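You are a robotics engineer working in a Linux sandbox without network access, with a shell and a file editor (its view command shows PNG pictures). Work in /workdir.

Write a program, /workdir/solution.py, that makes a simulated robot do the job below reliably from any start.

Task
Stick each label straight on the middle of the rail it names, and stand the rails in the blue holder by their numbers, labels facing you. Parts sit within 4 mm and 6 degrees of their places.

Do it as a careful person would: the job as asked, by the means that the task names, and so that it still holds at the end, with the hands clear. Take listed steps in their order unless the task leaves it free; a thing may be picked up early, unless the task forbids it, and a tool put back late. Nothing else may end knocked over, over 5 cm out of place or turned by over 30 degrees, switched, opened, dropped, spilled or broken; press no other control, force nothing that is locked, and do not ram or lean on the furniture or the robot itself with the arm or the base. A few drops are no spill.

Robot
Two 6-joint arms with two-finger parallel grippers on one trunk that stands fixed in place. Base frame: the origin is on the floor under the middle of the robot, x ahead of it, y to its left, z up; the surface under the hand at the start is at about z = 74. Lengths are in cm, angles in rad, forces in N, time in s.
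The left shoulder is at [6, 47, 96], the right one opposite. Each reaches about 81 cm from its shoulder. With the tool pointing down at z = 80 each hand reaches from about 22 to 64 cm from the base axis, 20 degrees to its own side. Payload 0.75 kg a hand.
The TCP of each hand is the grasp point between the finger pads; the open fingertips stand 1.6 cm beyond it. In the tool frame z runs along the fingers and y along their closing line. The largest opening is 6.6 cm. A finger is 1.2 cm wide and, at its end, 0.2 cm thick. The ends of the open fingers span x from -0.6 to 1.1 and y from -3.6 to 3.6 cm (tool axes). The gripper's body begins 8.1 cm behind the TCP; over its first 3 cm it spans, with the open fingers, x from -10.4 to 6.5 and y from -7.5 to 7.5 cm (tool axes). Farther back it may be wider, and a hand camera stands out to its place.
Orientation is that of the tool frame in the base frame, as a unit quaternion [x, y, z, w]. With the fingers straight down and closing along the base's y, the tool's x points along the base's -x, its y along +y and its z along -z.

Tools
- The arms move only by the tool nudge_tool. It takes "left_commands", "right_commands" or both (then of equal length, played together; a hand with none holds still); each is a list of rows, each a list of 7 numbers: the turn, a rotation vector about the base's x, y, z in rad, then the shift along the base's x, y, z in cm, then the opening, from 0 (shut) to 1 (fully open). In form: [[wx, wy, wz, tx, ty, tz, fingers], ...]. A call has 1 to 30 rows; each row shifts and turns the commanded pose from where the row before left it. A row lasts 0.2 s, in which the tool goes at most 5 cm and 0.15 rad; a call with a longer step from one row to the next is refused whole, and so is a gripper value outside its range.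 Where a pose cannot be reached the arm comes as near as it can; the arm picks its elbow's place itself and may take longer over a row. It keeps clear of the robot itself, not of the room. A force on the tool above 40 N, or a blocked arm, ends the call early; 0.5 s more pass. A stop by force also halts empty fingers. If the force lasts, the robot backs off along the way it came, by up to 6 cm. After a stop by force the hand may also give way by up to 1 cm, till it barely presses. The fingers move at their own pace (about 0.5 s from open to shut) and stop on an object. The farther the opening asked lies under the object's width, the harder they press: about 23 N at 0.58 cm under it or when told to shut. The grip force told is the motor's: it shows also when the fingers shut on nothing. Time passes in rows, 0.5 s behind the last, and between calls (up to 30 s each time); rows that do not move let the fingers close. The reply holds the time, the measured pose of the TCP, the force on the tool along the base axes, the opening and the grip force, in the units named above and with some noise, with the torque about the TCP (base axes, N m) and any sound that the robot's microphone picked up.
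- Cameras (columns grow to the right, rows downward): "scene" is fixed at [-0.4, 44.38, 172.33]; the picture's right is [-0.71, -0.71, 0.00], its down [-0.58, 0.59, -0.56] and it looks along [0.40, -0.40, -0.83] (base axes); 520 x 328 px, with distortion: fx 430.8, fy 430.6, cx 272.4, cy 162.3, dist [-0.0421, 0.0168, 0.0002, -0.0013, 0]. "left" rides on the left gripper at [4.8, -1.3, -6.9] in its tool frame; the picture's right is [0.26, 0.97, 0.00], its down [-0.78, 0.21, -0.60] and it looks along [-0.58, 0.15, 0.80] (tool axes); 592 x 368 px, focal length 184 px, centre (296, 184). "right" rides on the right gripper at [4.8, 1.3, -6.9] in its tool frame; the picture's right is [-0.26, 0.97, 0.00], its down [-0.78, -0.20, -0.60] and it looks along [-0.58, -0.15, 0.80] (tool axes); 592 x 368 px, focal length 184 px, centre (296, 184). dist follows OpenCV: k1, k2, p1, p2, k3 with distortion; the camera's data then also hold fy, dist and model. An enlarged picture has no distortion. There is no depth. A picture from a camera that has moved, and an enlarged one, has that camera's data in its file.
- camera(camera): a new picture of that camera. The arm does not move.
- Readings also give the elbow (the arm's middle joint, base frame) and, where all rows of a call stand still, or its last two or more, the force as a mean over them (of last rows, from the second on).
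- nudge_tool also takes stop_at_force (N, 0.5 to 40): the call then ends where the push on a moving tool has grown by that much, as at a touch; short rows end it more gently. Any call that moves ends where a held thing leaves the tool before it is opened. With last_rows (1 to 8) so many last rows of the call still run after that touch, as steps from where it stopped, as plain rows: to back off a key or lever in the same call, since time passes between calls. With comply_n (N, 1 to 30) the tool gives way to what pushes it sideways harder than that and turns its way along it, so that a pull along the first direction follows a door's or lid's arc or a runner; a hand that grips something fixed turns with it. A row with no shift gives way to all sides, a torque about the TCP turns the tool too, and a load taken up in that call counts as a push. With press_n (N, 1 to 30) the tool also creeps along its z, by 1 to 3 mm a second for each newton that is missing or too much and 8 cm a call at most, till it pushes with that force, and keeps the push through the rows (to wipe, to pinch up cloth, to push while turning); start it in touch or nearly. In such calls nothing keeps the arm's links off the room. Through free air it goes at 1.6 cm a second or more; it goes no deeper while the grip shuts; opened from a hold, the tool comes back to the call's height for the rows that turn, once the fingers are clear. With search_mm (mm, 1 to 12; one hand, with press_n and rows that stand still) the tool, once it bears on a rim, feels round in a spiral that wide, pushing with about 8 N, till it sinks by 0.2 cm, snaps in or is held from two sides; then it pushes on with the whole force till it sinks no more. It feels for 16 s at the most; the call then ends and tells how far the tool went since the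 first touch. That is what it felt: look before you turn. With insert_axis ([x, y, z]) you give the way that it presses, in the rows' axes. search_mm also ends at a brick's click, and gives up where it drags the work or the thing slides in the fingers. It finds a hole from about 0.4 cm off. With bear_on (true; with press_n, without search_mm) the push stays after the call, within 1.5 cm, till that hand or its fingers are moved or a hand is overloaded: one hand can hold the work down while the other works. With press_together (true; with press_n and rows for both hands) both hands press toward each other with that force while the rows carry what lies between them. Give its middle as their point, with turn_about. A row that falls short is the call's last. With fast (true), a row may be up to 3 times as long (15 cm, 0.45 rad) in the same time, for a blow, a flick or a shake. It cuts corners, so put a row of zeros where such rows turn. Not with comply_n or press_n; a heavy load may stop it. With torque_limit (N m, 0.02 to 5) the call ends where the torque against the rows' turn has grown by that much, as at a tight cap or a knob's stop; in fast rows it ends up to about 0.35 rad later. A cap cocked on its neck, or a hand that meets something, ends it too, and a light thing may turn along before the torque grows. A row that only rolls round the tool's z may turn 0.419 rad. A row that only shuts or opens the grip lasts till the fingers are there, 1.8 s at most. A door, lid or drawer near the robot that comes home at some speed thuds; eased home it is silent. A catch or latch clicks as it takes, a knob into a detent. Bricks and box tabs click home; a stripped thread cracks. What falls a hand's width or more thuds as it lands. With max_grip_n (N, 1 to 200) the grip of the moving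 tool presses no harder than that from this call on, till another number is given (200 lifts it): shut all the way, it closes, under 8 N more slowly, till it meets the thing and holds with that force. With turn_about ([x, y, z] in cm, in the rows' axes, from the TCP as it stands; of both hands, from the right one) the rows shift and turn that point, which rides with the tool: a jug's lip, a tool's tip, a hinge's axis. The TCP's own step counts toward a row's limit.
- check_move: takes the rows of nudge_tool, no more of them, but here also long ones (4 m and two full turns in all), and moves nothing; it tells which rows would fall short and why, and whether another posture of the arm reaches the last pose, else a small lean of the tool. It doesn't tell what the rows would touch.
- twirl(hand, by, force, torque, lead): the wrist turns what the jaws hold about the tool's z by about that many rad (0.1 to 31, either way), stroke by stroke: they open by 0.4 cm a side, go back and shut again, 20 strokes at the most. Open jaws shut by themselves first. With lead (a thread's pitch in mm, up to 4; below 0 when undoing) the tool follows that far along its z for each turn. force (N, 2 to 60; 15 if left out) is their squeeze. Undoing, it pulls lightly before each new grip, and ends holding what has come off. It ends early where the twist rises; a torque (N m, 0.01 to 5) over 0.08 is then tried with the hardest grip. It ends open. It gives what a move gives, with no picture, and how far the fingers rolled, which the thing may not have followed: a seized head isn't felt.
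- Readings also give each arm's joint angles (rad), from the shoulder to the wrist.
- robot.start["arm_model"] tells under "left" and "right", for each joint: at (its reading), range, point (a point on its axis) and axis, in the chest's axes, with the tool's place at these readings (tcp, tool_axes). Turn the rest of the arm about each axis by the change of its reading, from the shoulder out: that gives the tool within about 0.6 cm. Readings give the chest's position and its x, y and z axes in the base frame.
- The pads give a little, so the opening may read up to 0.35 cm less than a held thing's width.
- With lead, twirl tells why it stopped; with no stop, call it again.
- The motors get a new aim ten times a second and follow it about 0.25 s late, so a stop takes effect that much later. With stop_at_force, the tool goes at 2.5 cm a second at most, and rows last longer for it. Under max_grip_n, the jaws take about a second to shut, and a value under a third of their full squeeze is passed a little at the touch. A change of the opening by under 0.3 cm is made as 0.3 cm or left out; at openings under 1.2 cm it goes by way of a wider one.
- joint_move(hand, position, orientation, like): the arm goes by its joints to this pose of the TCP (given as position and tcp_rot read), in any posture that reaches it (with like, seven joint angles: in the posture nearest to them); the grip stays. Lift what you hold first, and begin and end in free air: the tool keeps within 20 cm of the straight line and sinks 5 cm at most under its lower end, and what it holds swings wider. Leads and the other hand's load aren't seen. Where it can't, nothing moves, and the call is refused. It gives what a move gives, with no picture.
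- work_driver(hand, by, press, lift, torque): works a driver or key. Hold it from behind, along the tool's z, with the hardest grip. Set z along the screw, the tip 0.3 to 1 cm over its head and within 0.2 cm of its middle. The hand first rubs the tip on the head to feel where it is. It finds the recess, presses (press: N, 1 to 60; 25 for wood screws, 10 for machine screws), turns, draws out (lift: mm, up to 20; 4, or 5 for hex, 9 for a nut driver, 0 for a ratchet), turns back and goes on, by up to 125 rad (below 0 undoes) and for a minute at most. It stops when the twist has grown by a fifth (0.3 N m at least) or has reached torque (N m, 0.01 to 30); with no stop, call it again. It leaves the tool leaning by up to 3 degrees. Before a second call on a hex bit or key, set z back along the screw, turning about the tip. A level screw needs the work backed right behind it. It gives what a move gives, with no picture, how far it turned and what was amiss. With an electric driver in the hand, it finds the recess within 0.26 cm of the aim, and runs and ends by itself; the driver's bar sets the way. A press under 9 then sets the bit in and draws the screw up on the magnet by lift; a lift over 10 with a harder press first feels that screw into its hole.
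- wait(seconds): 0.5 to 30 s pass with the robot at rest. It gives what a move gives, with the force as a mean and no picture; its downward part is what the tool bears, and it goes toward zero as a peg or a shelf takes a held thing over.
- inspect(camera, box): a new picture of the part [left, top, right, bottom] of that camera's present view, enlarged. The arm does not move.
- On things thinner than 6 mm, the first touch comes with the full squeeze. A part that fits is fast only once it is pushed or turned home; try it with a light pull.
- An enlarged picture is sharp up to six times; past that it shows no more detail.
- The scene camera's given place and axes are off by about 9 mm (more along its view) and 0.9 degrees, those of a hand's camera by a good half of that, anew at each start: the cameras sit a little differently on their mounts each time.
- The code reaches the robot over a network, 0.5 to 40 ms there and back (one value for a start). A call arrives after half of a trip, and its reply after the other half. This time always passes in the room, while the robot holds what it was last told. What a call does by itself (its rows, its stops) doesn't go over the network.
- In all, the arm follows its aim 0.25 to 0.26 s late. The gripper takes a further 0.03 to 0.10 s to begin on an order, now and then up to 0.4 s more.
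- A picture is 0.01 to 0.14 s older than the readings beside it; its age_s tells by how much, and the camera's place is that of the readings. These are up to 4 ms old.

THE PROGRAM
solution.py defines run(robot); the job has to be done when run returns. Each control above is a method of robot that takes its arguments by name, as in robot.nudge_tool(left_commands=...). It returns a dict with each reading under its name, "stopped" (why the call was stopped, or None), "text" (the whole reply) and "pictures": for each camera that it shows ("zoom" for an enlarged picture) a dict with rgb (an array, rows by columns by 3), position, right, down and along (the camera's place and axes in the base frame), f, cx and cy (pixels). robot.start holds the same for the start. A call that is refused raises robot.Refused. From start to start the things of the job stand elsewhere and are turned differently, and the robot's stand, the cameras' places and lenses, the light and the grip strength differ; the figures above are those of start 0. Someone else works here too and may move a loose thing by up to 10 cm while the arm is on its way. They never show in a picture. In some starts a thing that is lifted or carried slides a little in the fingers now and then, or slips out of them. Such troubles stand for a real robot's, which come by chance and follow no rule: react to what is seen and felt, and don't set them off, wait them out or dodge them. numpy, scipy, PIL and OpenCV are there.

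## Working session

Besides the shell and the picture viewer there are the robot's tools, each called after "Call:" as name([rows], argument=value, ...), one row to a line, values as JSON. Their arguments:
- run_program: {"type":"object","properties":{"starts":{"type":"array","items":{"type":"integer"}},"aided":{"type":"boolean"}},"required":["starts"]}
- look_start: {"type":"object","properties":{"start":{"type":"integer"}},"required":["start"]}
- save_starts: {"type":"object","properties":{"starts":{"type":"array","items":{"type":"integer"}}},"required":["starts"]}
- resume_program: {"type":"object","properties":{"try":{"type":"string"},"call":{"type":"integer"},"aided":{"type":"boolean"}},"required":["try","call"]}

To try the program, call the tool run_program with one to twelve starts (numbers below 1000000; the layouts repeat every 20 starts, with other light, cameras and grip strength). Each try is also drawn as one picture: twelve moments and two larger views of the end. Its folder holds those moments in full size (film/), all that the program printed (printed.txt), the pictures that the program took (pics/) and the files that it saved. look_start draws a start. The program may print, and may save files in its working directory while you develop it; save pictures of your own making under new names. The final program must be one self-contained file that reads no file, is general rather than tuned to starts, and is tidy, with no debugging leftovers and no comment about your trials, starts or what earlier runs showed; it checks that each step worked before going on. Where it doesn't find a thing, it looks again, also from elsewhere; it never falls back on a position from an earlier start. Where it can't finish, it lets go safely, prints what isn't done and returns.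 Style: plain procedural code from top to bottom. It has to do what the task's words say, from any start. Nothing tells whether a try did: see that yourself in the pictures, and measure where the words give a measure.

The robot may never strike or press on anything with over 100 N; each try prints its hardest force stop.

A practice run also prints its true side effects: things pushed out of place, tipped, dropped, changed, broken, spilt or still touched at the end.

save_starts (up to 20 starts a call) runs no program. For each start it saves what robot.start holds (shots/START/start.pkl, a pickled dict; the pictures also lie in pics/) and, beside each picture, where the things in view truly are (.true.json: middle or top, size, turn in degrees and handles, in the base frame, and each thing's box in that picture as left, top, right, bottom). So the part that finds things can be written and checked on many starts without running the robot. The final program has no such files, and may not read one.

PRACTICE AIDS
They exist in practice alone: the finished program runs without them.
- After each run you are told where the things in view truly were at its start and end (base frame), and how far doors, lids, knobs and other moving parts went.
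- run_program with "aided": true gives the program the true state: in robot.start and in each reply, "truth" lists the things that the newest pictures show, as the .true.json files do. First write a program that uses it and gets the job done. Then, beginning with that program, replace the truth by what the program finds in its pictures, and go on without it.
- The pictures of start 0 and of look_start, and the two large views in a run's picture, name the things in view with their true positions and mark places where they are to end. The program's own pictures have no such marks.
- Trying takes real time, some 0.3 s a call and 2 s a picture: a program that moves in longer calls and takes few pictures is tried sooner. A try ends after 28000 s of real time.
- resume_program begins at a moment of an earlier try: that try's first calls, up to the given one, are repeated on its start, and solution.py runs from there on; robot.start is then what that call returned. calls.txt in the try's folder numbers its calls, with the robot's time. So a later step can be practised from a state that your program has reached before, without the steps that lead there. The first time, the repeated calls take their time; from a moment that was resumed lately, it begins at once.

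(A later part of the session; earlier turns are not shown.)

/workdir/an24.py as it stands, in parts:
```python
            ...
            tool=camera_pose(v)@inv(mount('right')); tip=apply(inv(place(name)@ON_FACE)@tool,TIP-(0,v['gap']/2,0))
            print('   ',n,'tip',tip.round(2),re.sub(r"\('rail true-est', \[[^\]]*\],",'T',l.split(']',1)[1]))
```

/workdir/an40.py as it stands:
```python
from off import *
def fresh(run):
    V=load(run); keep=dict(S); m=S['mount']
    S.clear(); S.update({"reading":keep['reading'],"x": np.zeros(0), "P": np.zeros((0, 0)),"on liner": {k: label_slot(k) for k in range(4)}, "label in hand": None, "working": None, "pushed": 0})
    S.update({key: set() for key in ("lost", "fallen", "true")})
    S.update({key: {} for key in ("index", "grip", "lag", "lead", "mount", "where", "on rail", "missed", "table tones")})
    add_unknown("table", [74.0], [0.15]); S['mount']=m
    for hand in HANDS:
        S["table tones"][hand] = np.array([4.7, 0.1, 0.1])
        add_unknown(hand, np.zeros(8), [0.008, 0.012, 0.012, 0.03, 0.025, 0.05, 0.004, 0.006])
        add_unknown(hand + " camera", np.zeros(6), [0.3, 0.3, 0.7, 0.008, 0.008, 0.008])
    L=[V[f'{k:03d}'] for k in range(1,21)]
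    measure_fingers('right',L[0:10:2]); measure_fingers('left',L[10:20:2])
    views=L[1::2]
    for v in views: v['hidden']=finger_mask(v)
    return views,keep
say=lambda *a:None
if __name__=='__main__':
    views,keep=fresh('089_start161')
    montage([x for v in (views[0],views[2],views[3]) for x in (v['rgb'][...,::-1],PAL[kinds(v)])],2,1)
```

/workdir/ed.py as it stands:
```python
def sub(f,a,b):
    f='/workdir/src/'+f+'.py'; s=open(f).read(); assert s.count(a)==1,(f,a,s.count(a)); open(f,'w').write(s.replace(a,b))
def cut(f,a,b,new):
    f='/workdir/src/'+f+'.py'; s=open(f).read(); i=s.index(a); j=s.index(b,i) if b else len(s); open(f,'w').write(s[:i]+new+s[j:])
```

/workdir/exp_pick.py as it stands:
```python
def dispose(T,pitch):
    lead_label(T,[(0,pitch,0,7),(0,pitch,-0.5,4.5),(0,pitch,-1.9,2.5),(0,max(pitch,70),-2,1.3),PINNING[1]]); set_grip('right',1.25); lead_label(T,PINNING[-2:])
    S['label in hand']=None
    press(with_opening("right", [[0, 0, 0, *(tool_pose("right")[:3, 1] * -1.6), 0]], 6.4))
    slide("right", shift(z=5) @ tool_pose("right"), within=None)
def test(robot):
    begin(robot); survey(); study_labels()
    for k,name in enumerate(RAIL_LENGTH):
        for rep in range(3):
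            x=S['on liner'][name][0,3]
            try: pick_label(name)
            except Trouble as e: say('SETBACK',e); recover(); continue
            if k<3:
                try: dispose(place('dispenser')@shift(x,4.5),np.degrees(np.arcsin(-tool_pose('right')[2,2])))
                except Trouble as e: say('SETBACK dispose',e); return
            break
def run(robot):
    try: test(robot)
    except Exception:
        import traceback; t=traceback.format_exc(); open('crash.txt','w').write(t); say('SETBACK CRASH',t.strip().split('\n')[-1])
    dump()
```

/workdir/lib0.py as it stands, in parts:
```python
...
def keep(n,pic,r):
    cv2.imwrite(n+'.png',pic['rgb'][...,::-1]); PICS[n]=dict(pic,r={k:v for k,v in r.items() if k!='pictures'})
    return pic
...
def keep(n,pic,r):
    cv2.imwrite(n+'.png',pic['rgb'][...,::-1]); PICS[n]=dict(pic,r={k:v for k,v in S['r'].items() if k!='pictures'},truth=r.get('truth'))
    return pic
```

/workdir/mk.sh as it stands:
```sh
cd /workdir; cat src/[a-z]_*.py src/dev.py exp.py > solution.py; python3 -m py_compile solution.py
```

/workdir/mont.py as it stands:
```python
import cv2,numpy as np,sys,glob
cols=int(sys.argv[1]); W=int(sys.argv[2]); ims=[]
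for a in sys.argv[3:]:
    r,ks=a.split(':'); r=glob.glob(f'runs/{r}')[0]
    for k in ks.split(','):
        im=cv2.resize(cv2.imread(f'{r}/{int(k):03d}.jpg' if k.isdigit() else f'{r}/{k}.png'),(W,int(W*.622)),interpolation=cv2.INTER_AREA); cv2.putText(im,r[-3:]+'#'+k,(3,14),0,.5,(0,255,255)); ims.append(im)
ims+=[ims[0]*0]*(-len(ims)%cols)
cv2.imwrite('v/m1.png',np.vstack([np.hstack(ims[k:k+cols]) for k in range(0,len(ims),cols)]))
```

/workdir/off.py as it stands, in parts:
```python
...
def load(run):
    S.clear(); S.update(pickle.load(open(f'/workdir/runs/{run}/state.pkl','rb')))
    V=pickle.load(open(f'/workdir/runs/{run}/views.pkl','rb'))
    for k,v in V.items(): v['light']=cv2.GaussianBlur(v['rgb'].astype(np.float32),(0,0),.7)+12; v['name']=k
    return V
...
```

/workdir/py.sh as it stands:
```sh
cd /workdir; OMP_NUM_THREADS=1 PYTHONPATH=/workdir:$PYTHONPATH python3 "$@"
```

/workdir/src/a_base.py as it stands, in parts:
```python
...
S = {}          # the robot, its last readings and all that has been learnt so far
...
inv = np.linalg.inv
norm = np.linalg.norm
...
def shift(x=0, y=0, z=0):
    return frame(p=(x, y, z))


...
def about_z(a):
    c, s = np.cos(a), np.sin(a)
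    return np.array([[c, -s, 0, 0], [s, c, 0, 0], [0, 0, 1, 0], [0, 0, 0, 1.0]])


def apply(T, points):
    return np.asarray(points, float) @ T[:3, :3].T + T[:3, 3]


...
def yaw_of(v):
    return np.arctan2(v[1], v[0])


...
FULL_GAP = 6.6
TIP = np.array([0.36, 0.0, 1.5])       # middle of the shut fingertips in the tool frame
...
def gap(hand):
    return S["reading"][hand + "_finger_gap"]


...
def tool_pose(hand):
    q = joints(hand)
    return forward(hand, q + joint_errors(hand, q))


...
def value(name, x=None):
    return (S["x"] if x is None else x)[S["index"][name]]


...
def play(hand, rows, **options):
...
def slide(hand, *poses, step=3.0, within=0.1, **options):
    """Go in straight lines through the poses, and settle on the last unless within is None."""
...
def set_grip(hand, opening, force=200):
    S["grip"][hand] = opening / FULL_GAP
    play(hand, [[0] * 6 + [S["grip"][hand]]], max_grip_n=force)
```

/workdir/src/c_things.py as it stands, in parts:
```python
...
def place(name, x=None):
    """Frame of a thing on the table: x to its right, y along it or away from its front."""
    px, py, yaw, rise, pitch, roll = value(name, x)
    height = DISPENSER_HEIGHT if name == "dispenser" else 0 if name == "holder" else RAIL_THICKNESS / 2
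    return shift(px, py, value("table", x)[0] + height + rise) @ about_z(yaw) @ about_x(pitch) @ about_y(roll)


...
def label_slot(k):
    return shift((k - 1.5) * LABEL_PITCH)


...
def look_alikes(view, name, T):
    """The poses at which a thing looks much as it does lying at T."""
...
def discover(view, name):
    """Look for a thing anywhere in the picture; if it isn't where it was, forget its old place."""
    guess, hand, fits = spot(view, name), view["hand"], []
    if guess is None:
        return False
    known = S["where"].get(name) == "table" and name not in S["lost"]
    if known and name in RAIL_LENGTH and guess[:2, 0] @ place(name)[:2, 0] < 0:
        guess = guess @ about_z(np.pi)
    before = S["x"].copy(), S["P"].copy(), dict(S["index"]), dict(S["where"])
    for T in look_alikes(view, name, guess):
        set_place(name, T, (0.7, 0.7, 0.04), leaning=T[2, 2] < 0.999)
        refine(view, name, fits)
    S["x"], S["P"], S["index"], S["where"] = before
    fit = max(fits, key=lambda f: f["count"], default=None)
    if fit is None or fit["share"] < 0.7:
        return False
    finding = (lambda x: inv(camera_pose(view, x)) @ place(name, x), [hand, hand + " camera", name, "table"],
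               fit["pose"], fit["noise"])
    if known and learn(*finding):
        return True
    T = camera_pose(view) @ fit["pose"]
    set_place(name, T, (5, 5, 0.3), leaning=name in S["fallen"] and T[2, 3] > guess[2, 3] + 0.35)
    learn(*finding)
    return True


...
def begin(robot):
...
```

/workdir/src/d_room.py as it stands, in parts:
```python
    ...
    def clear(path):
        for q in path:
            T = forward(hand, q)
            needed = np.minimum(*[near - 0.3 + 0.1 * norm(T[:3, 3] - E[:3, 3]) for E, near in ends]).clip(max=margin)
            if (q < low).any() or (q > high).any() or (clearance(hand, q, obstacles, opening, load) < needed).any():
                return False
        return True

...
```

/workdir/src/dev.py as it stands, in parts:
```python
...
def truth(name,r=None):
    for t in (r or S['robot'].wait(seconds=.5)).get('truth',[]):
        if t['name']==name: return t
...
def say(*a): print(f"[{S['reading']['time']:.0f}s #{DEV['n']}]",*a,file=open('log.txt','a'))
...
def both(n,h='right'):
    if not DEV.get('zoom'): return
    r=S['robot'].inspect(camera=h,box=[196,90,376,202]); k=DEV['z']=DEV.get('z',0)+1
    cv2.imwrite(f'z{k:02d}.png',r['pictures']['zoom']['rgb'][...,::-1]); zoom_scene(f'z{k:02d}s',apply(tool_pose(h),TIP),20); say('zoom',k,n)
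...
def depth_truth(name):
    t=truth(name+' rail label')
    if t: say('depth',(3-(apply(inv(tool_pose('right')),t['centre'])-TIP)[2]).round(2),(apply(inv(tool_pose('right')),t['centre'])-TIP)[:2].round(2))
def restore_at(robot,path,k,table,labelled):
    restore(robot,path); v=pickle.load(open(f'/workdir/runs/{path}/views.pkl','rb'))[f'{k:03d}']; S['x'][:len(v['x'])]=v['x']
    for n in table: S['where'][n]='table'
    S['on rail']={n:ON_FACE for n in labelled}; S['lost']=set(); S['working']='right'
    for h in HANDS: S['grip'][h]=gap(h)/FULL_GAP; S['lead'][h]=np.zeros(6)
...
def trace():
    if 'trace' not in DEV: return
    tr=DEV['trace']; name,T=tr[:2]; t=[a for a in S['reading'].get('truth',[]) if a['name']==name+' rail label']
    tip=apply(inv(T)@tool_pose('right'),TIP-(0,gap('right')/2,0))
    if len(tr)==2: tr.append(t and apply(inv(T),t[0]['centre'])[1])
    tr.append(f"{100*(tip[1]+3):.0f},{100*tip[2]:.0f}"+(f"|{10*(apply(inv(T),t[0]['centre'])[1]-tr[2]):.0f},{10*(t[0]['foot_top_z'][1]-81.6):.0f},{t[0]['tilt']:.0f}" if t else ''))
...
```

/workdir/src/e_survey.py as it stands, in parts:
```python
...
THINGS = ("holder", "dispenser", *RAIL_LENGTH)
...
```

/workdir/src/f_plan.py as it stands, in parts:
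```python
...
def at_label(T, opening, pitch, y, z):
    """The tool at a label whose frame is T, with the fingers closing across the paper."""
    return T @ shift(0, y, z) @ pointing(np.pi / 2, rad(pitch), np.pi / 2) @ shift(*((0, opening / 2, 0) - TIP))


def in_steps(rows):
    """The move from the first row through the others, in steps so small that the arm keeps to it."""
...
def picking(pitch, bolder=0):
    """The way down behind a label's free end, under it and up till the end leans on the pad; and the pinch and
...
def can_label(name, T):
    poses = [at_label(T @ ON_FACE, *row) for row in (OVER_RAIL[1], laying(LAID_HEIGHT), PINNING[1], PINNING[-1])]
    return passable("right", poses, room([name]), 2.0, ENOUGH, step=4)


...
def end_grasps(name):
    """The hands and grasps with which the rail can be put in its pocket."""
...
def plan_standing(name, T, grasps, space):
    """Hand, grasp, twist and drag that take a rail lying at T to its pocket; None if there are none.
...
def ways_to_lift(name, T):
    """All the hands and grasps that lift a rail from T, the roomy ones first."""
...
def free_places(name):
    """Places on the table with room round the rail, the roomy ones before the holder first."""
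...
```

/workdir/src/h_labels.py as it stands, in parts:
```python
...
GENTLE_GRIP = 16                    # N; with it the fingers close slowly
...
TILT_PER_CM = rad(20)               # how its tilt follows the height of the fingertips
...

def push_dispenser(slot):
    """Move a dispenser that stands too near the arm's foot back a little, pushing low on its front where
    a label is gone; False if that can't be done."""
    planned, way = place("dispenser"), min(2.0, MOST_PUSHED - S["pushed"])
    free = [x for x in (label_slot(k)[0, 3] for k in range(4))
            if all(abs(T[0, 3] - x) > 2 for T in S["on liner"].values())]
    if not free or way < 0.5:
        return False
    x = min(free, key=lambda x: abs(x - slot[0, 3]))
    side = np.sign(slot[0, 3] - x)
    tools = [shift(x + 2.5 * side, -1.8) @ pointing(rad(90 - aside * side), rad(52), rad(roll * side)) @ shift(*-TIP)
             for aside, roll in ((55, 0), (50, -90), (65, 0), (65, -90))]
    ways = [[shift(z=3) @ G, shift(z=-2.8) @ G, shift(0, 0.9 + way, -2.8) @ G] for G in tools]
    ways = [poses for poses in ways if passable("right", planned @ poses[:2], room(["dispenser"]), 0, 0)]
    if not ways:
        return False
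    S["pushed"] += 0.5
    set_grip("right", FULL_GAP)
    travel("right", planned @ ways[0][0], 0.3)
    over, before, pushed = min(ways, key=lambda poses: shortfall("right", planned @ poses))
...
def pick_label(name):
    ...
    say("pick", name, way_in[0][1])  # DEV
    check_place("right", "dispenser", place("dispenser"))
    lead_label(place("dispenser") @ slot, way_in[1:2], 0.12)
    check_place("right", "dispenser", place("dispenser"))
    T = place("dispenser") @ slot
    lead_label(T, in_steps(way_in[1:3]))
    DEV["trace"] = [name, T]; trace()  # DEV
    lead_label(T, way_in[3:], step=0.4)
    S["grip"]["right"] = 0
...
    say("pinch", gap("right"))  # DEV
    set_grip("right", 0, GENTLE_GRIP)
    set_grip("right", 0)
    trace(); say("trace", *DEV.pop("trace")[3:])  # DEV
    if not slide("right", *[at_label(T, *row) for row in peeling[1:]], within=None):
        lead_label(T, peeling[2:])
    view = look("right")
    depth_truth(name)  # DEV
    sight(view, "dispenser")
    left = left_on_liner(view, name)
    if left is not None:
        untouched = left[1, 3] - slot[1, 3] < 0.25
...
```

View /workdir/v/m1.png

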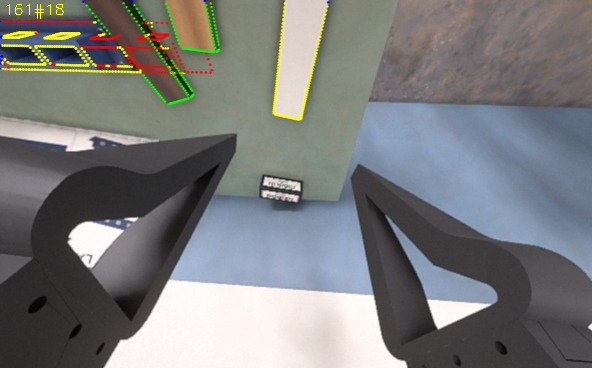

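```bash
cd /workdir && cat > e2.py <<'E'
from ed import *
sub('c_things',"    for T in look_alikes(view, name, guess):\n","    for T in look_alikes(view, name, guess) + ([place(name)] if known else []):\n")
sub('c_things','''fit = max(fits, key=lambda f: f["count"], default=None)''','''fit = max(fits, key=lambda f: f["count"] * f["share"], default=None)''')
E
python3 e2.py; cat > an42.py <<'E'
from off import *
V=load('089_start120'); name='walnut'; T=place(name); print(T[:3,3],np.degrees(yaw_of(T[:2,0])),value('holder')[:3],S['where'])
t=time.time(); g=end_grasps(name); print('grasps',[(h) for h,G in g]); ways=ways_to_lift(name,T); print('ways',[w[0][0] for w in ways],time.time()-t)
P=free_places(name); print(len(P)); 
for sp in (0.3,-np.inf):
    ok=[(k,T) for k,T in enumerate(P) if plan_standing(name,T,g,sp)]
    nudge = shift(0.6, 0.6) @ about_z(0.05)
    print(sp,len(ok),time.time()-t)
    for k,T in ok[:30]: print(k,T[:2,3],round(np.degrees(yaw_of(T[:2,0]))),[bool(plan_standing(name,T@N,g,sp)) for N in (nudge,inv(nudge))],plan_standing(name,T,g,sp)[0],can_label(name,T),end=' | ')
E
bash py.sh an42.py
```

```text
[24.234 -8.954 75.155] -0.8686203295588548 [41.448 -8.135 -1.572] {'holder': 'table', 'dispenser': 'table', 'grey': 'holder', 'oak': 'holder', 'walnut': 'table', 'white': 'holder'}
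grasps ['right', 'right', 'right', 'right', 'left', 'left', 'left', 'left']
ways [] 0.10245275497436523
3668
0.3 1122 89.78121209144592
32 [28. -3.] 0 [True, True] left True | 40 [30. -3.] 0 [True, False] left False | 56 [26.  0.] 0 [True, True] left True | 58 [28.  0.] 0 [True, True] left True | 60 [28.  0.] 15 [True, False] left False | 63 [28.  0.] -15 [True, True] left False | 66 [30.  0.] 0 [True, True] left False | 80 [26.  3.] 0 [True, True] left False | 82 [28.  3.] 0 [True, True] left False | 84 [28.  3.] 15 [True, True] left False | 87 [28.  3.] -15 [True, True] left False | 98 [30.  3.] 0 [True, True] left False | 102 [32.  0.] 0 [True, False] left False | 109 [30.  3.] -15 [True, True] left False | 128 [26.  6.] 0 [True, True] left False | 132 [28.  6.] 0 [True, True] left False | 134 [28.  6.] 15 [True, True] left False | 137 [28.  6.] -15 [True, True] left False | 141 [26. -3.] -15 [True, True] left False | 144 [32.  3.] 0 [True, True] left False | 148 [30.  6.] 0 [True, True] left False | 151 [30.  6.] -15 [True, True] left False | 180 [26.  9.] 0 [True, True] left False | 182 [28.  9.] 0 [True, True] left False | 184 [28.  9.] 15 [True, True] left False | 187 [28.  9.] -15 [True, True] left False | 188 [32.  6.] 0 [True, True] left False | 193 [26.  0.] -15 [True, True] left False | 196 [30.  9.] 0 [True, True] left False | 199 [30.  9.] -30 [True, True] left False | -inf 1259 251.43585634231567
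1 [26. -9.] 180 [True, True] right True | 3 [28. -9.] 180 [True, True] right True | 5 [28. -9.] -165 [True, True] right True | 6 [28. -9.] 165 [False, True] right False | 9 [26. -6.] 180 [True, True] right False | 11 [28. -6.] 180 [True, True] right False | 13 [28. -6.] -165 [True, True] right False | 14 [28. -6.] 165 [False, True] right False | 17 [30. -9.] 180 [True, True] right False | 19 [ 26. -12.] 180 [True, True] right True | 21 [30. -6.] 180 [True, True] right False | 23 [ 28. -12.] 180 [True, True] right True | 25 [ 28. -12.] -165 [True, True] right False | 26 [ 28. -12.] 165 [False, True] right True | 28 [26. -3.] 0 [True, True] left True | 29 [26. -3.] 180 [True, True] right False | 31 [ 30. -12.] 180 [True, True] right True | 32 [28. -3.] 0 [True, True] left True | 33 [28. -3.] 180 [True, True] right False | 35 [28. -3.] -165 [True, True] right False | 36 [28. -3.] 165 [False, True] right False | 37 [28. -3.] -15 [True, True] left False | 40 [30. -3.] 0 [True, True] left False | 41 [30. -3.] 180 [True, True] right False | 45 [ 26. -15.] 180 [True, True] right True | 47 [ 28. -15.] 180 [True, True] right True | 48 [ 28. -15.] 165 [False, True] right True | 56 [26.  0.] 0 [True, True] left True | 57 [26.  0.] 180 [True, True] right False | 58 [28.  0.] 0 [True, True] left True | 
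```

```bash
cd /workdir && awk '/#14[5-9]\]|#1[5-8][0-9]\]/' runs/089_start120/log.txt | grep -E "tip|peel|aim" | sed -E "s/\('rail true-est', //; s/'label'.*//; s/ +/ /g; s/^\[[0-9]+s //" | cut -c1-70 | paste - - 
```

```text
#151] tip [ 0.05 -0.92 3.32] [0.37, 0.08], [26.6, -8.8], 	#152] tip [-0.46 -0.61 2.81] [0.33, 0.05], [26.6, -8.8], 
#153] tip [-0.25 -1.04 2.33] [0.31, 0.03], [26.6, -8.8], 	#154] tip [-0.22 -1.14 1.96] [0.31, 0.04], [26.6, -8.8], 
#155] tip [-0.38 -1.31 1.83] [0.29, 0.03], [26.6, -8.8], 	#156] tip [-0.39 -1.48 1.49] [0.34, 0.12], [26.7, -8.7], 
#157] tip [-0.16 -1.36 1.41] [0.64, 0.22], [27.0, -8.6], 	#157] aim [-0.34 0.59 0.01]
#158] tip [-0.14 -1.25 1.4 ] [0.4, 0.07], [26.6, -9.0], 	#159] tip [-0.1 -0.94 1.6 ] [0.37, 0.06], [26.5, -9.1], 
#159] peel back	#160] tip [ 0.34 -0.26 3.54] [0.34, 0.1], [26.2, -9.3], 
#161] tip [ 0.01 -0.93 3.32] [0.34, 0.06], [26.2, -9.3], 	#162] tip [-0.46 -0.92 2.8 ] [0.33, 0.05], [26.2, -9.3], 
#163] tip [-0.31 -1.1 2.34] [0.31, 0.05], [26.2, -9.3], 	#164] tip [-0.58 -1.41 1.87] [0.32, 0.02], [26.2, -9.3], 
#165] tip [-0.46 -1.44 1.97] [0.3, 0.01], [26.2, -9.3], 	#166] tip [-0.56 -1.34 1.72] [0.3, 0.01], [26.2, -9.3], 
#167] tip [-0.31 -1.58 1.29] [0.3, 0.01], [26.2, -9.3], 	#167] aim [-0.48 0.51 0.02]
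#168] tip [-0.1 -1.05 1.42] [0.37, 0.11], [25.7, -9.5], 	#168] peel back
#169] tip [ 1.01 -0.19 3.46] [0.35, 0.03], [24.7, -9.9], 	#170] tip [-0.03 -0.86 3.13] [0.27, 0.03], [24.7, -9.9], 
#171] tip [-0.54 -1.1 2.71] [0.23, 0.0], [24.7, -9.9], 	#172] tip [-0.26 -1.39 2.29] [0.23, 0.0], [24.7, -9.9], 
#173] tip [-0.39 -1.55 1.8 ] [0.23, 0.0], [24.7, -9.9], 	#174] tip [-0.36 -1.5 1.85] [0.23, 0.0], [24.7, -9.9], 
#175] tip [-0.31 -1.43 1.51] [0.32, 0.11], [24.8, -9.8], 	#176] tip [-0.38 -1.61 1.23] [0.13, -0.0], [24.6, -9.9], 
#176] aim [-0.37 0.54 0.01]	#177] tip [-0.22 -1.25 1.46] [0.32, 0.02], [24.6, -10.0], 
#178] tip [-0.21 -0.97 1.54] [0.35, 0.05], [24.4, -10.2], 	#179] tip [-0.27 -1.57 1.49] [0.34, 0.05], [24.4, -10.2], 
#180] tip [-0.2 -1.38 1.64] [0.33, 0.03], [24.4, -10.2], 	#181] tip [-0.17 -1.38 1.48] [0.36, 0.03], [24.4, -10.2], 
#182] tip [-0.17 -1.42 1.73] [0.35, 0.01], [24.4, -10.2], 	#183] tip [-0.36 -1.32 1.4 ] [0.25, 0.01], [24.3, -10.2], 
#184] tip [-0.44 -5.21 2.22] [0.4, 0.09], [24.6, -8.9], 	#185] tip [-0.53 -5.67 4.22] [0.36, 0.1], [24.5, -9.0], 
#186] tip [-0.2 -3.42 3.87] [0.36, 0.06], [24.6, -8.9], 	
```

```bash
cd /workdir && grep -E "#3[01]\]" runs/089_start171/log.txt | cut -c1-60; awk '$0~/./' runs/089_start171/calls.txt | sed -n 118,136p | cut -c1-150
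```

```text
[149s #30] check dispenser [-0.06 -0.04 -0.  ] True
[155s #30] pinch 0.07
[156s #30] trace 23,-90|0,0,0 50,10|1,8,0 61,41|1,11,0 72,57
[158s #31] depth -4.9 [-0.68 -4.88]
[158s #31] match grey [-0.71 -0.77] [-11.2   0. ] 0.26
[158s #31] match grey [ 0.42 -1.6 ] [1.8 0. ] 0.17
[158s #31] match grey [-0.03 -2.07] [-15.4   0. ] 0.06
118 168.8 s camera
119 170.2 s wait
120 170.9 s nudge_tool
121 170.9 s camera
122 172.3 s wait
123 173.0 s nudge_tool
124 173.0 s camera
125 174.3 s wait
126 175.0 s nudge_tool
127 175.0 s camera
128 176.4 s wait
129 177.1 s nudge_tool
130 177.1 s camera
131 178.4 s wait
132 179.1 s nudge_tool
133 179.1 s camera
134 180.4 s wait
135 181.2 s nudge_tool
136 181.2 s camera
```

```bash
cd /workdir && awk '$2>148 && $2<159' runs/089_start171/calls.txt | tr '\n' ';'; cat > exp.py <<'E'
def run(robot):
    restore_at(robot,'089_start171',30,[],[])
    S['grip']['right']=0
    T=place('dispenser')@label_slot(1); name='grey'
    way_in,peeling=picking(65)
    def tr():
        t=truth('grey rail label'); say(gap('right'),apply(inv(T)@tool_pose('right'),TIP-(0,gap('right')/2,0)).round(2),t and (apply(inv(T),t['centre']).round(2),t['tilt'],t['foot_top_z'],t['size']),S['reading']['right_ft_force'])
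    DEV['zoom']=1
    tr(); both('a')
    set_grip("right", 0, GENTLE_GRIP); tr()
    set_grip("right", 0); tr(); both('b')
    for row in in_steps(peeling[:3])[1::2]:
        slide("right",at_label(T,*row),within=None); tr()
    both('c')
E
bash mk.sh
```

```text
95 148.3 s nudge_tool;96 149.1 s nudge_tool;97 149.1 s camera;98 149.9 s nudge_tool;99 150.6 s nudge_tool;100 151.3 s nudge_tool;101 152.4 s nudge_tool;102 153.1 s nudge_tool;103 153.8 s nudge_tool;104 154.8 s nudge_tool;105 155.5 s nudge_tool;106 156.2 s nudge_tool;107 157.7 s nudge_tool;108 157.7 s camera;109 158.7 s wait;
```

Call:
resume_program(try="089_start171", call=104, aided=true)

```text
start 171: the program ran to its end; ended at 167 s after 21 calls; force stops 0; side effects: lb label grey is still touched; picture: runs/090_start171/film.png
truly, at the start (base frame, cm): walnut rail middle [32.2, -9.0, 74.9], turned -81.0 degrees; walnut rail label middle [31.0, -59.3, 81.6], turned -56.0 degrees; white rail middle [43.7, 18.5, 74.9], turned -44.0 degrees; white rail label middle [24.3, -49.3, 81.6], turned -56.0 degrees; oak rail middle [34.2, 1.4, 74.9], turned -100.0 degrees; oak rail label middle [34.3, -64.3, 81.6], turned -56.0 degrees; grey rail middle [27.2, -31.7, 74.9], turned -27.0 degrees; grey rail label middle [27.7, -54.3, 81.6], turned -56.0 degrees; labelling leaflet middle [69.2, -27.3, 87.3], turned -87.0 degrees; part label dispenser middle [32.8, -54.5, 77.7], turned -56.0 degrees
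truly, at the end (base frame, cm): walnut rail middle [32.2, -9.0, 74.9], turned -81.0 degrees; walnut rail label middle [31.0, -59.3, 81.6], turned -56.0 degrees; white rail middle [43.7, 18.5, 74.9], turned -44.0 degrees; white rail label middle [24.3, -49.3, 81.6], turned -56.0 degrees; oak rail middle [34.2, 1.4, 74.9], turned -100.0 degrees; oak rail label middle [34.3, -64.3, 81.6], turned -56.0 degrees; grey rail middle [28.3, -27.0, 74.9], turned 30.0 degrees; grey rail label middle [28.4, -53.8, 83.6], turned -56.0 degrees; part label dispenser middle [32.8, -54.5, 77.7], turned -56.0 degrees
```

```bash
cd /workdir && d=$(ls -d runs/* | tail -1); cat $d/log.txt | cut -c1-170; python3 mont.py 3 500 ${d#runs/}:z01,z02,z03,z01s,z02s,z03s
```

```text
[156s #0] 0.07 [-0.16 -1.47  0.88] (array([0.3 , 0.75, 0.71]), 0, [81.5, 83.4], [4.0, 6.0, 0.0]) [1.2, -1.1, 3.0]
[156s #0] zoom 1 a
[158s #0] 0.07 [-0.16 -1.47  0.88] (array([0.3 , 0.75, 0.71]), 0, [81.5, 83.4], [4.0, 6.0, 0.0]) [0.6, -2.0, 3.1]
[160s #0] 0.07 [-0.16 -1.47  0.88] (array([0.3 , 0.75, 0.71]), 0, [81.5, 83.4], [4.0, 6.0, 0.0]) [0.8, -1.3, 2.7]
[160s #0] zoom 2 b
[161s #0] 0.07 [-0.37 -1.37  1.39] (array([0.27, 0.89, 0.91]), 17, [81.5, 84.0], [4.0, 6.0, 0.0]) [-0.1, 0.6, -4.7]
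[163s #0] 0.07 [-0.08 -1.14  1.92] (array([0.33, 0.98, 1.21]), 35, [81.5, 84.5], [4.0, 6.0, 0.0]) [-1.3, -0.1, -5.1]
[165s #0] 0.07 [-0.11 -0.93  2.55] (array([0.3 , 1.11, 1.51]), 36, [81.5, 85.2], [4.0, 6.0, 0.0]) [-0.3, 0.9, -4.9]
[166s #0] 0.07 [-0.09 -0.73  3.15] (array([0.3 , 1.11, 1.81]), 44, [81.5, 85.7], [4.0, 6.0, 0.0]) [-0.4, 1.3, -4.4]
[166s #0] zoom 3 c
```

View /workdir/v/m1.png

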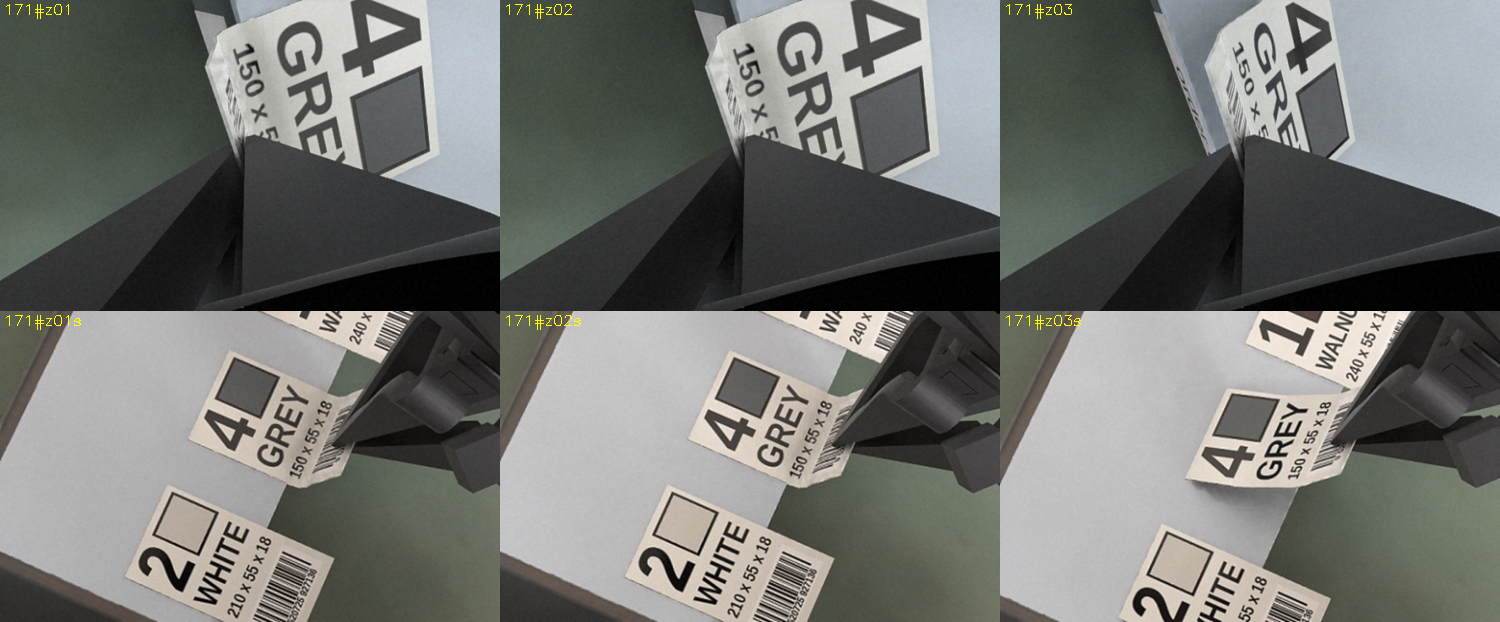

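```bash
cd /workdir && cat > exp.py <<'E'
def run(robot):
    r=robot.start; print(r['stopped'], {k:v for k,v in r.items() if 'right_f' in k or 'grip' in k or 'sound' in k or 'heard' in k}); print([l for l in r['text'].split('\n') if not re.match(r'(left|right|chest|time)',l)][:6])
    print([(t['centre'],t['tilt'],t['foot_top_z']) for t in r.get('truth',[]) if t['name']=='grey rail label'])
    restore_at(robot,'089_start171',30,[],[])
    print([(t['centre'],t['tilt'],t['foot_top_z']) for t in S['reading'].get('truth',[]) if t['name']=='grey rail label'],apply(tool_pose('right'),TIP))
    DEV['zoom']=1; both('a')
E
bash mk.sh
```

```text
(no output)
```

Call:
resume_program(try="089_start171", call=107, aided=true)

```text
start 171: the program ran to its end; ended at 159 s after 4 calls; force stops 0; side effects: none; picture: runs/091_start171/film.png
truly, at the start (base frame, cm): walnut rail middle [32.2, -9.0, 74.9], turned -81.0 degrees; walnut rail label middle [31.0, -59.3, 81.6], turned -56.0 degrees; white rail middle [43.7, 18.5, 74.9], turned -44.0 degrees; white rail label middle [24.3, -49.3, 81.6], turned -56.0 degrees; oak rail middle [34.2, 1.4, 74.9], turned -100.0 degrees; oak rail label middle [34.3, -64.3, 81.6], turned -56.0 degrees; grey rail middle [27.2, -31.7, 74.9], turned -27.0 degrees; grey rail label middle [27.7, -54.3, 81.6], turned -56.0 degrees; labelling leaflet middle [69.2, -27.3, 87.3], turned -87.0 degrees; part label dispenser middle [32.8, -54.5, 77.7], turned -56.0 degrees
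truly, at the end (base frame, cm): walnut rail middle [32.2, -9.0, 74.9], turned -81.0 degrees; walnut rail label middle [31.0, -59.3, 81.6], turned -56.0 degrees; white rail middle [43.7, 18.5, 74.9], turned -44.0 degrees; white rail label middle [24.3, -49.3, 81.6], turned -56.0 degrees; oak rail middle [34.2, 1.4, 74.9], turned -100.0 degrees; oak rail label middle [34.3, -64.3, 81.6], turned -56.0 degrees; grey rail middle [28.3, -27.0, 74.9], turned 30.0 degrees; grey rail label middle [26.6, -55.3, 81.4], turned -56.0 degrees; part label dispenser middle [32.8, -54.5, 77.7], turned -56.0 degrees
None {'left_grip_force': 0.0, 'right_ft_force': [1.2, 0.5, -4.8], 'right_finger_gap': 0.07, 'right_grip_force': 0.1}
[]
[([28.6, -53.7, 84.5], 75, [81.5, 87.4])]
[([26.6, -55.3, 81.4], 3, [81.2, 81.6])] [ 27.155 -54.18   90.681]
```

```bash
cd /workdir && cat > exp.py <<'E'
def run(robot):
    print(robot.start['right_grip_force'])
    restore_at(robot,'089_start171',30,[],[])
    S['grip']['right']=0
    T=place('dispenser')@label_slot(1); name='grey'
    way_in,peeling=picking(65)
    def tr(n): print(n,gap('right'),S['reading']['right_grip_force'])
    tr('start')
    set_grip("right", 0, GENTLE_GRIP); tr('gentle')
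    set_grip("right", 0); tr('full')
    set_grip("right", 0); tr('full')
    for row in peeling[1:]:
        slide("right",at_label(T,*row),within=None); tr(row)
    depth_truth('grey'); print(open('log.txt').read())
E
bash mk.sh
```

```text
(no output)
```

Call:
resume_program(try="089_start171", call=104, aided=true)

```text
start 171: the program ran to its end; ended at 162 s after 10 calls; force stops 0; side effects: lb label grey is still touched; picture: runs/092_start171/film.png
truly, at the start (base frame, cm): walnut rail middle [32.2, -9.0, 74.9], turned -81.0 degrees; walnut rail label middle [31.0, -59.3, 81.6], turned -56.0 degrees; white rail middle [43.7, 18.5, 74.9], turned -44.0 degrees; white rail label middle [24.3, -49.3, 81.6], turned -56.0 degrees; oak rail middle [34.2, 1.4, 74.9], turned -100.0 degrees; oak rail label middle [34.3, -64.3, 81.6], turned -56.0 degrees; grey rail middle [27.2, -31.7, 74.9], turned -27.0 degrees; grey rail label middle [27.7, -54.3, 81.6], turned -56.0 degrees; labelling leaflet middle [69.2, -27.3, 87.3], turned -87.0 degrees; part label dispenser middle [32.8, -54.5, 77.7], turned -56.0 degrees
truly, at the end (base frame, cm): walnut rail middle [32.2, -9.0, 74.9], turned -81.0 degrees; walnut rail label middle [31.0, -59.3, 81.6], turned -56.0 degrees; white rail middle [43.7, 18.5, 74.9], turned -44.0 degrees; white rail label middle [24.3, -49.3, 81.6], turned -56.0 degrees; oak rail middle [34.2, 1.4, 74.9], turned -100.0 degrees; oak rail label middle [34.3, -64.3, 81.6], turned -56.0 degrees; grey rail middle [28.3, -27.0, 74.9], turned 30.0 degrees; grey rail label middle [28.5, -53.8, 88.3], turned -56.0 degrees; part label dispenser middle [32.8, -54.5, 77.7], turned -56.0 degrees
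0.6
start 0.07 0.2
gentle 0.07 0.2
full 0.07 0.3
full 0.07 0.8
(0, 65, -0.85, 2.6) 0.07 0.1
(0, 65, -0.5, 3.5) 0.07 0.0
(0, 65, 0.3, 5) 0.07 0.1
(0, 65, 0, 9) 0.07 0.0
[161s #0] depth 0.18 [-0.36 -0.1 ]
```

```bash
cd /workdir && cat > exp.py <<'E'
def run(robot):
    restore_at(robot,'089_start171',30,[],[])
    S['grip']['right']=0
    o=[]
    def tr(n): o.append(f"{n} {gap('right')},{S['reading']['right_grip_force']}")
    def fl(): print(*o,sep=' | '); o.clear()
    tr('start'); set_grip("right", 0, 100); tr('100'); play('right',[[0]*7]*5); tr('5rows'); play('right',[[0]*6+[0.02]]); tr('0.02'); set_grip('right',0); tr('0'); fl()
    slide('right',shift(z=8)@tool_pose('right'),within=None)
    for f,n in ((200,2),(16,1),(16,2),(16,3),(16,4),(16,8),(6,8)):
        set_grip('right',2.8,f); tr(f'open {f} {n}')
        play('right',[[0,0,0,0,0,.2,0]]*n); tr('moved')
        set_grip("right", 0, f); tr('gentle')
        set_grip("right", 0); tr('full'); fl()
E
bash mk.sh
```

```text
(no output)
```

Call:
resume_program(try="089_start171", call=104)

```text
start 171: the program ran to its end; ended at 187 s after 35 calls; force stops 0; side effects: none; picture: runs/093_start171/film.png
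truly, at the start (base frame, cm): walnut rail middle [32.2, -9.0, 74.9], turned -81.0 degrees; walnut rail label middle [31.0, -59.3, 81.6], turned -56.0 degrees; white rail middle [43.7, 18.5, 74.9], turned -44.0 degrees; white rail label middle [24.3, -49.3, 81.6], turned -56.0 degrees; oak rail middle [34.2, 1.4, 74.9], turned -100.0 degrees; oak rail label middle [34.3, -64.3, 81.6], turned -56.0 degrees; grey rail middle [27.2, -31.7, 74.9], turned -27.0 degrees; grey rail label middle [27.7, -54.3, 81.6], turned -56.0 degrees; labelling leaflet middle [69.2, -27.3, 87.3], turned -87.0 degrees; part label dispenser middle [32.8, -54.5, 77.7], turned -56.0 degrees
truly, at the end (base frame, cm): walnut rail middle [32.2, -9.0, 74.9], turned -81.0 degrees; walnut rail label middle [31.0, -59.3, 81.6], turned -56.0 degrees; white rail middle [43.7, 18.5, 74.9], turned -44.0 degrees; white rail label middle [24.3, -49.3, 81.6], turned -56.0 degrees; oak rail middle [34.2, 1.4, 74.9], turned -100.0 degrees; oak rail label middle [34.3, -64.3, 81.6], turned -56.0 degrees; grey rail middle [28.3, -27.0, 74.9], turned 30.0 degrees; grey rail label middle [27.7, -54.3, 81.5], turned -56.0 degrees; part label dispenser middle [32.8, -54.5, 77.7], turned -56.0 degrees
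start 0.07,0.2 | 100 0.07,0.2 | 5rows 0.07,0.3 | 0.02 0.07,0.8 | 0 0.07,0.2
open 200 2 2.75,0.0 | moved 0.0,18.8 | gentle 0.0,18.8 | full 0.0,19.4
open 16 1 2.79,0.1 | moved 0.0,13.9 | gentle 0.0,13.4 | full 0.0,13.9
open 16 2 2.79,0.1 | moved 0.0,13.3 | gentle 0.0,13.3 | full 0.0,13.5
open 16 3 2.79,0.1 | moved 0.0,14.0 | gentle 0.0,14.1 | full 0.0,14.6
open 16 4 2.79,0.0 | moved 0.0,12.1 | gentle 0.0,12.5 | full 0.0,11.9
open 16 8 2.79,0.1 | moved 0.0,14.2 | gentle 0.0,14.5 | full 0.0,14.2
open 6 8 2.79,0.1 | moved 0.0,13.6 | gentle 0.0,13.8 | full 0.0,14.0
```

```bash
cd /workdir && cat > exp.py <<'E'
def run(robot):
    begin(robot)
    o=[]
    def tr(n): o.append(f"{n} {gap('right')},{S['reading']['right_grip_force']},t{S['reading']['time']}")
    def fl(): print(*o,sep=' | '); o.clear()
    for f,g in ((200,0.5),(16,0),(16,0.5),(16,1.25),(6,.5),(30,0),(60,0),(150,0)):
        set_grip('right',6.6,f); tr(f'open {f} {g}')
        play('right',[[0,0,0,0,0,.2,g/6.6]]); tr('moved')
        set_grip("right", g, f); tr('gentle')
        set_grip("right", 0); tr('full'); fl()
E
bash mk.sh
```

```text
(no output)
```

Call:
run_program(starts=[171], aided=true)

```text
start 171: the program ran to its end; ended at 30 s after 32 calls; force stops 0; side effects: none; picture: runs/094_start171/film.png
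truly, at the start (base frame, cm): walnut rail middle [32.2, -9.0, 74.9], turned -81.0 degrees; walnut rail label middle [31.0, -59.3, 81.6], turned -56.0 degrees; white rail middle [43.7, 18.5, 74.9], turned -44.0 degrees; white rail label middle [24.3, -49.3, 81.6], turned -56.0 degrees; oak rail middle [34.2, 1.4, 74.9], turned -100.0 degrees; oak rail label middle [34.3, -64.3, 81.6], turned -56.0 degrees; grey rail middle [27.2, -31.7, 74.9], turned -27.0 degrees; grey rail label middle [27.7, -54.3, 81.6], turned -56.0 degrees; labelling leaflet middle [69.2, -27.3, 87.3], turned -87.0 degrees; part label dispenser middle [32.8, -54.5, 77.7], turned -56.0 degrees
truly, at the end (base frame, cm): walnut rail middle [32.2, -9.0, 74.9], turned -81.0 degrees; walnut rail label middle [31.0, -59.3, 81.6], turned -56.0 degrees; white rail middle [43.7, 18.5, 74.9], turned -44.0 degrees; white rail label middle [24.3, -49.3, 81.6], turned -56.0 degrees; oak rail middle [34.2, 1.4, 74.9], turned -100.0 degrees; oak rail label middle [34.3, -64.3, 81.6], turned -56.0 degrees; grey rail middle [27.2, -31.7, 74.9], turned -27.0 degrees; grey rail label middle [27.7, -54.3, 81.6], turned -56.0 degrees; labelling leaflet middle [69.2, -27.3, 87.3], turned -87.0 degrees; part label dispenser middle [32.8, -54.5, 77.7], turned -56.0 degrees
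open 200 0.5 6.6,0.0,t0.8 | moved 0.48,0.1,t2.0 | gentle 0.48,0.1,t2.7 | full 0.0,19.2,t3.4
open 16 0 6.6,0.1,t4.5 | moved 3.09,0.1,t5.7 | gentle 1.22,0.1,t6.5 | full 0.0,17.2,t7.2
open 16 0.5 6.56,0.1,t8.3 | moved 3.57,0.2,t9.5 | gentle 1.16,0.1,t10.2 | full 0.0,18.8,t10.9
open 16 1.25 6.56,0.1,t12.0 | moved 3.2,0.0,t13.3 | gentle 1.26,0.1,t14.0 | full 0.0,18.9,t14.7
open 6 0.5 6.6,0.0,t15.8 | moved 4.86,0.1,t17.0 | gentle 3.91,0.1,t17.8 | full 0.0,18.5,t18.7
open 30 0 6.6,0.1,t19.8 | moved 0.0,19.0,t21.0 | gentle 0.0,18.6,t21.7 | full 0.0,19.0,t22.4
open 60 0 6.56,0.0,t23.5 | moved 0.0,18.4,t24.8 | gentle 0.0,19.0,t25.5 | full 0.0,19.2,t26.2
open 150 0 6.6,0.1,t27.3 | moved 0.0,18.3,t28.5 | gentle 0.0,18.1,t29.2 | full 0.0,18.0,t30.0
```

```bash
cd /workdir && cat > e2.py <<'E'
from ed import *
cut('h_labels','''    S["grip"]["right"] = 0
''','''    trace(); say("trace"''','''    S["grip"]["right"] = AJAR / FULL_GAP
    slide("right", at_label(T, *peeling[0]), step=0.4, within=None)
    set_grip("right", AJAR, GENTLE_GRIP)
    say("pinch", gap("right"))  # DEV
    set_grip("right", 0)
    say("pinch", gap("right"), S["reading"]["right_grip_force"], S["reading"]["right_ft_force"])  # DEV
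''')
sub('h_labels',"MOST_PUSHED =","AJAR = 0.5                          # they close gently only this far, or they would not squeeze afterwards\nMOST_PUSHED =")
sub('h_labels',"def push_dispenser","def push_dispenser")
E
python3 e2.py; cp exp_pick.py exp.py; bash mk.sh; grep -n "MOST_PUSHED\|AJAR" src/*.py; grep -E "#6[4-9]\]|#7[0-3]\]" runs/089_start161/log.txt | cut -c1-110
```

```text
src/h_labels.py:10:AJAR = 0.5                          # they close gently only this far, or they would not squeeze afterwards
src/h_labels.py:11:MOST_PUSHED = 3.6                   # the dispenser is never moved farther than this
src/h_labels.py:48:    planned, way = place("dispenser"), min(2.0, MOST_PUSHED - S["pushed"])
src/h_labels.py:118:    S["grip"]["right"] = AJAR / FULL_GAP
src/h_labels.py:120:    set_grip("right", AJAR, GENTLE_GRIP)
[320s #64] check oak [-0.02 -0.07  0.  ] True
[320s #64] short {75: 1.9, 80: 0.5}
[334s #64] short {75: 3.5, 80: 2.0}
[342s #64] push [3.3, 0, 0, 0]
[347s #65] check dispenser [ 0.01 -0.16  0.01] True
[359s #65] pushing [-0.52 -1.78 -0.91] [1.5, 0.3, 3.4]
[364s #67] pushed [-0.02 -0.    0.    0.    0.   -0.  ]
[364s #67] short {75: 0}
[375s #67] short {75: 3.2, 80: 1.7}
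[385s #67] push [3.3, 0, 0, 0]
[390s #68] check dispenser [-0.02  0.04  0.  ] True
[402s #68] pushing [-0.65 -1.78 -1.11] [1.4, 1.4, 4.3]
[407s #70] pushed [ 0.01 -0.02  0.    0.    0.   -0.  ]
[407s #70] short {75: 0}
[418s #70] short {75: 3.4, 80: 1.8}
[426s #70] push [4.4, 2.1, 0.3, 0]
[431s #71] check dispenser [-0.1   0.02  0.  ] True
[451s #71] pushing [-0.55  1.08 -2.83] [-15.6, 8.1, 9.8]
[459s #73] pushed [-0.13  2.46  0.    0.    0.   -0.07]
[459s #73] short {75: 1.9, 80: 0.6}
[468s #73] short {75: 1.7, 80: 0}
[470s #73] pick oak 80
```

```bash
cd /workdir && nproc; grep -h "push \[" runs/088_start1[37]1/log.txt runs/089_start171/log.txt; cat > e2.py <<'E'
from ed import *
sub('h_labels',"((55, 0), (50, -90), (65, 0), (65, -90))","((65, -90), (65, 0), (55, 0))")
E
python3 e2.py; cat > an43.py <<'E'
from an40 import *
import off, multiprocessing as mp
off.say=lambda *a:None
def one(run):
    try: views,keep=fresh(run)
    except Exception as e: return run+' ERR '+str(e)
    end={n:keep['x'][keep['index'][n]][:2] for n in ('holder','dispenser')}
    hist={n:[] for n in THINGS}
    for v in views:
        v['shows']=[n for n in THINGS if discover(v,n)]
        for n in v['shows']: hist[n].append(value(n)[:2].copy())
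    out=[]
    for n,h in hist.items():
        if not h: out.append(n+' MISSING')
        elif np.ptp(h,axis=0).max()>3: out.append(n+' JUMP '+str(np.round(h).tolist()))
    for n in end:
        if hist[n] and norm(hist[n][-1]-end[n])>2: out.append(n+' off %.1f'%norm(hist[n][-1]-end[n]))
    return run+' '+''.join(str(len(h)) for h in hist.values())+' '+' '.join(out)
runs=[d[5:] for p in sys.argv[1:] for d in sorted(glob.glob(f'runs/{p}*'))]
with mp.Pool(4) as p: print(*p.map(one,runs),sep=' ; ')
E
time bash py.sh an43.py 088 089
```

```text
2
[189s #29] push [0, 0, 0, 0]
[240s #32] push [0, 0, 0, 0]
[187s #29] push [0, 0, 0, 0]
[239s #32] push [0, 0, 0, 0]
[779s #158] push [0, 0, 0, 0]
[830s #161] push [0, 0, 0, 0]
088_start126 626647  ; 088_start127 525758  ; 088_start131 523675 dispenser off 3.8 ; 088_start145 725443  ; 088_start162 425557  ; 088_start163 435768  ; 088_start164 723435  ; 088_start165 724443  ; 088_start166 625655  ; 088_start167 535858  ; 088_start168 736536  ; 088_start171 514675 dispenser off 3.5 ; 089_start120 625556 white JUMP [[61.0, -19.0], [49.0, 38.0], [49.0, 38.0], [49.0, 38.0], [49.0, 38.0]] ; 089_start127 525758  ; 089_start129 521665 dispenser JUMP [[33.0, -56.0], [28.0, -56.0]] ; 089_start161 615657 holder JUMP [[42.0, -24.0], [42.0, -23.0], [42.0, -23.0], [42.0, -23.0], [42.0, -23.0], [42.0, -16.0]] holder off 7.1 dispenser off 2.3 ; 089_start162 425557  ; 089_start171 514675 dispenser off 3.3
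real	4m39.427s
user	8m0.682s
sys	0m4.430s
```

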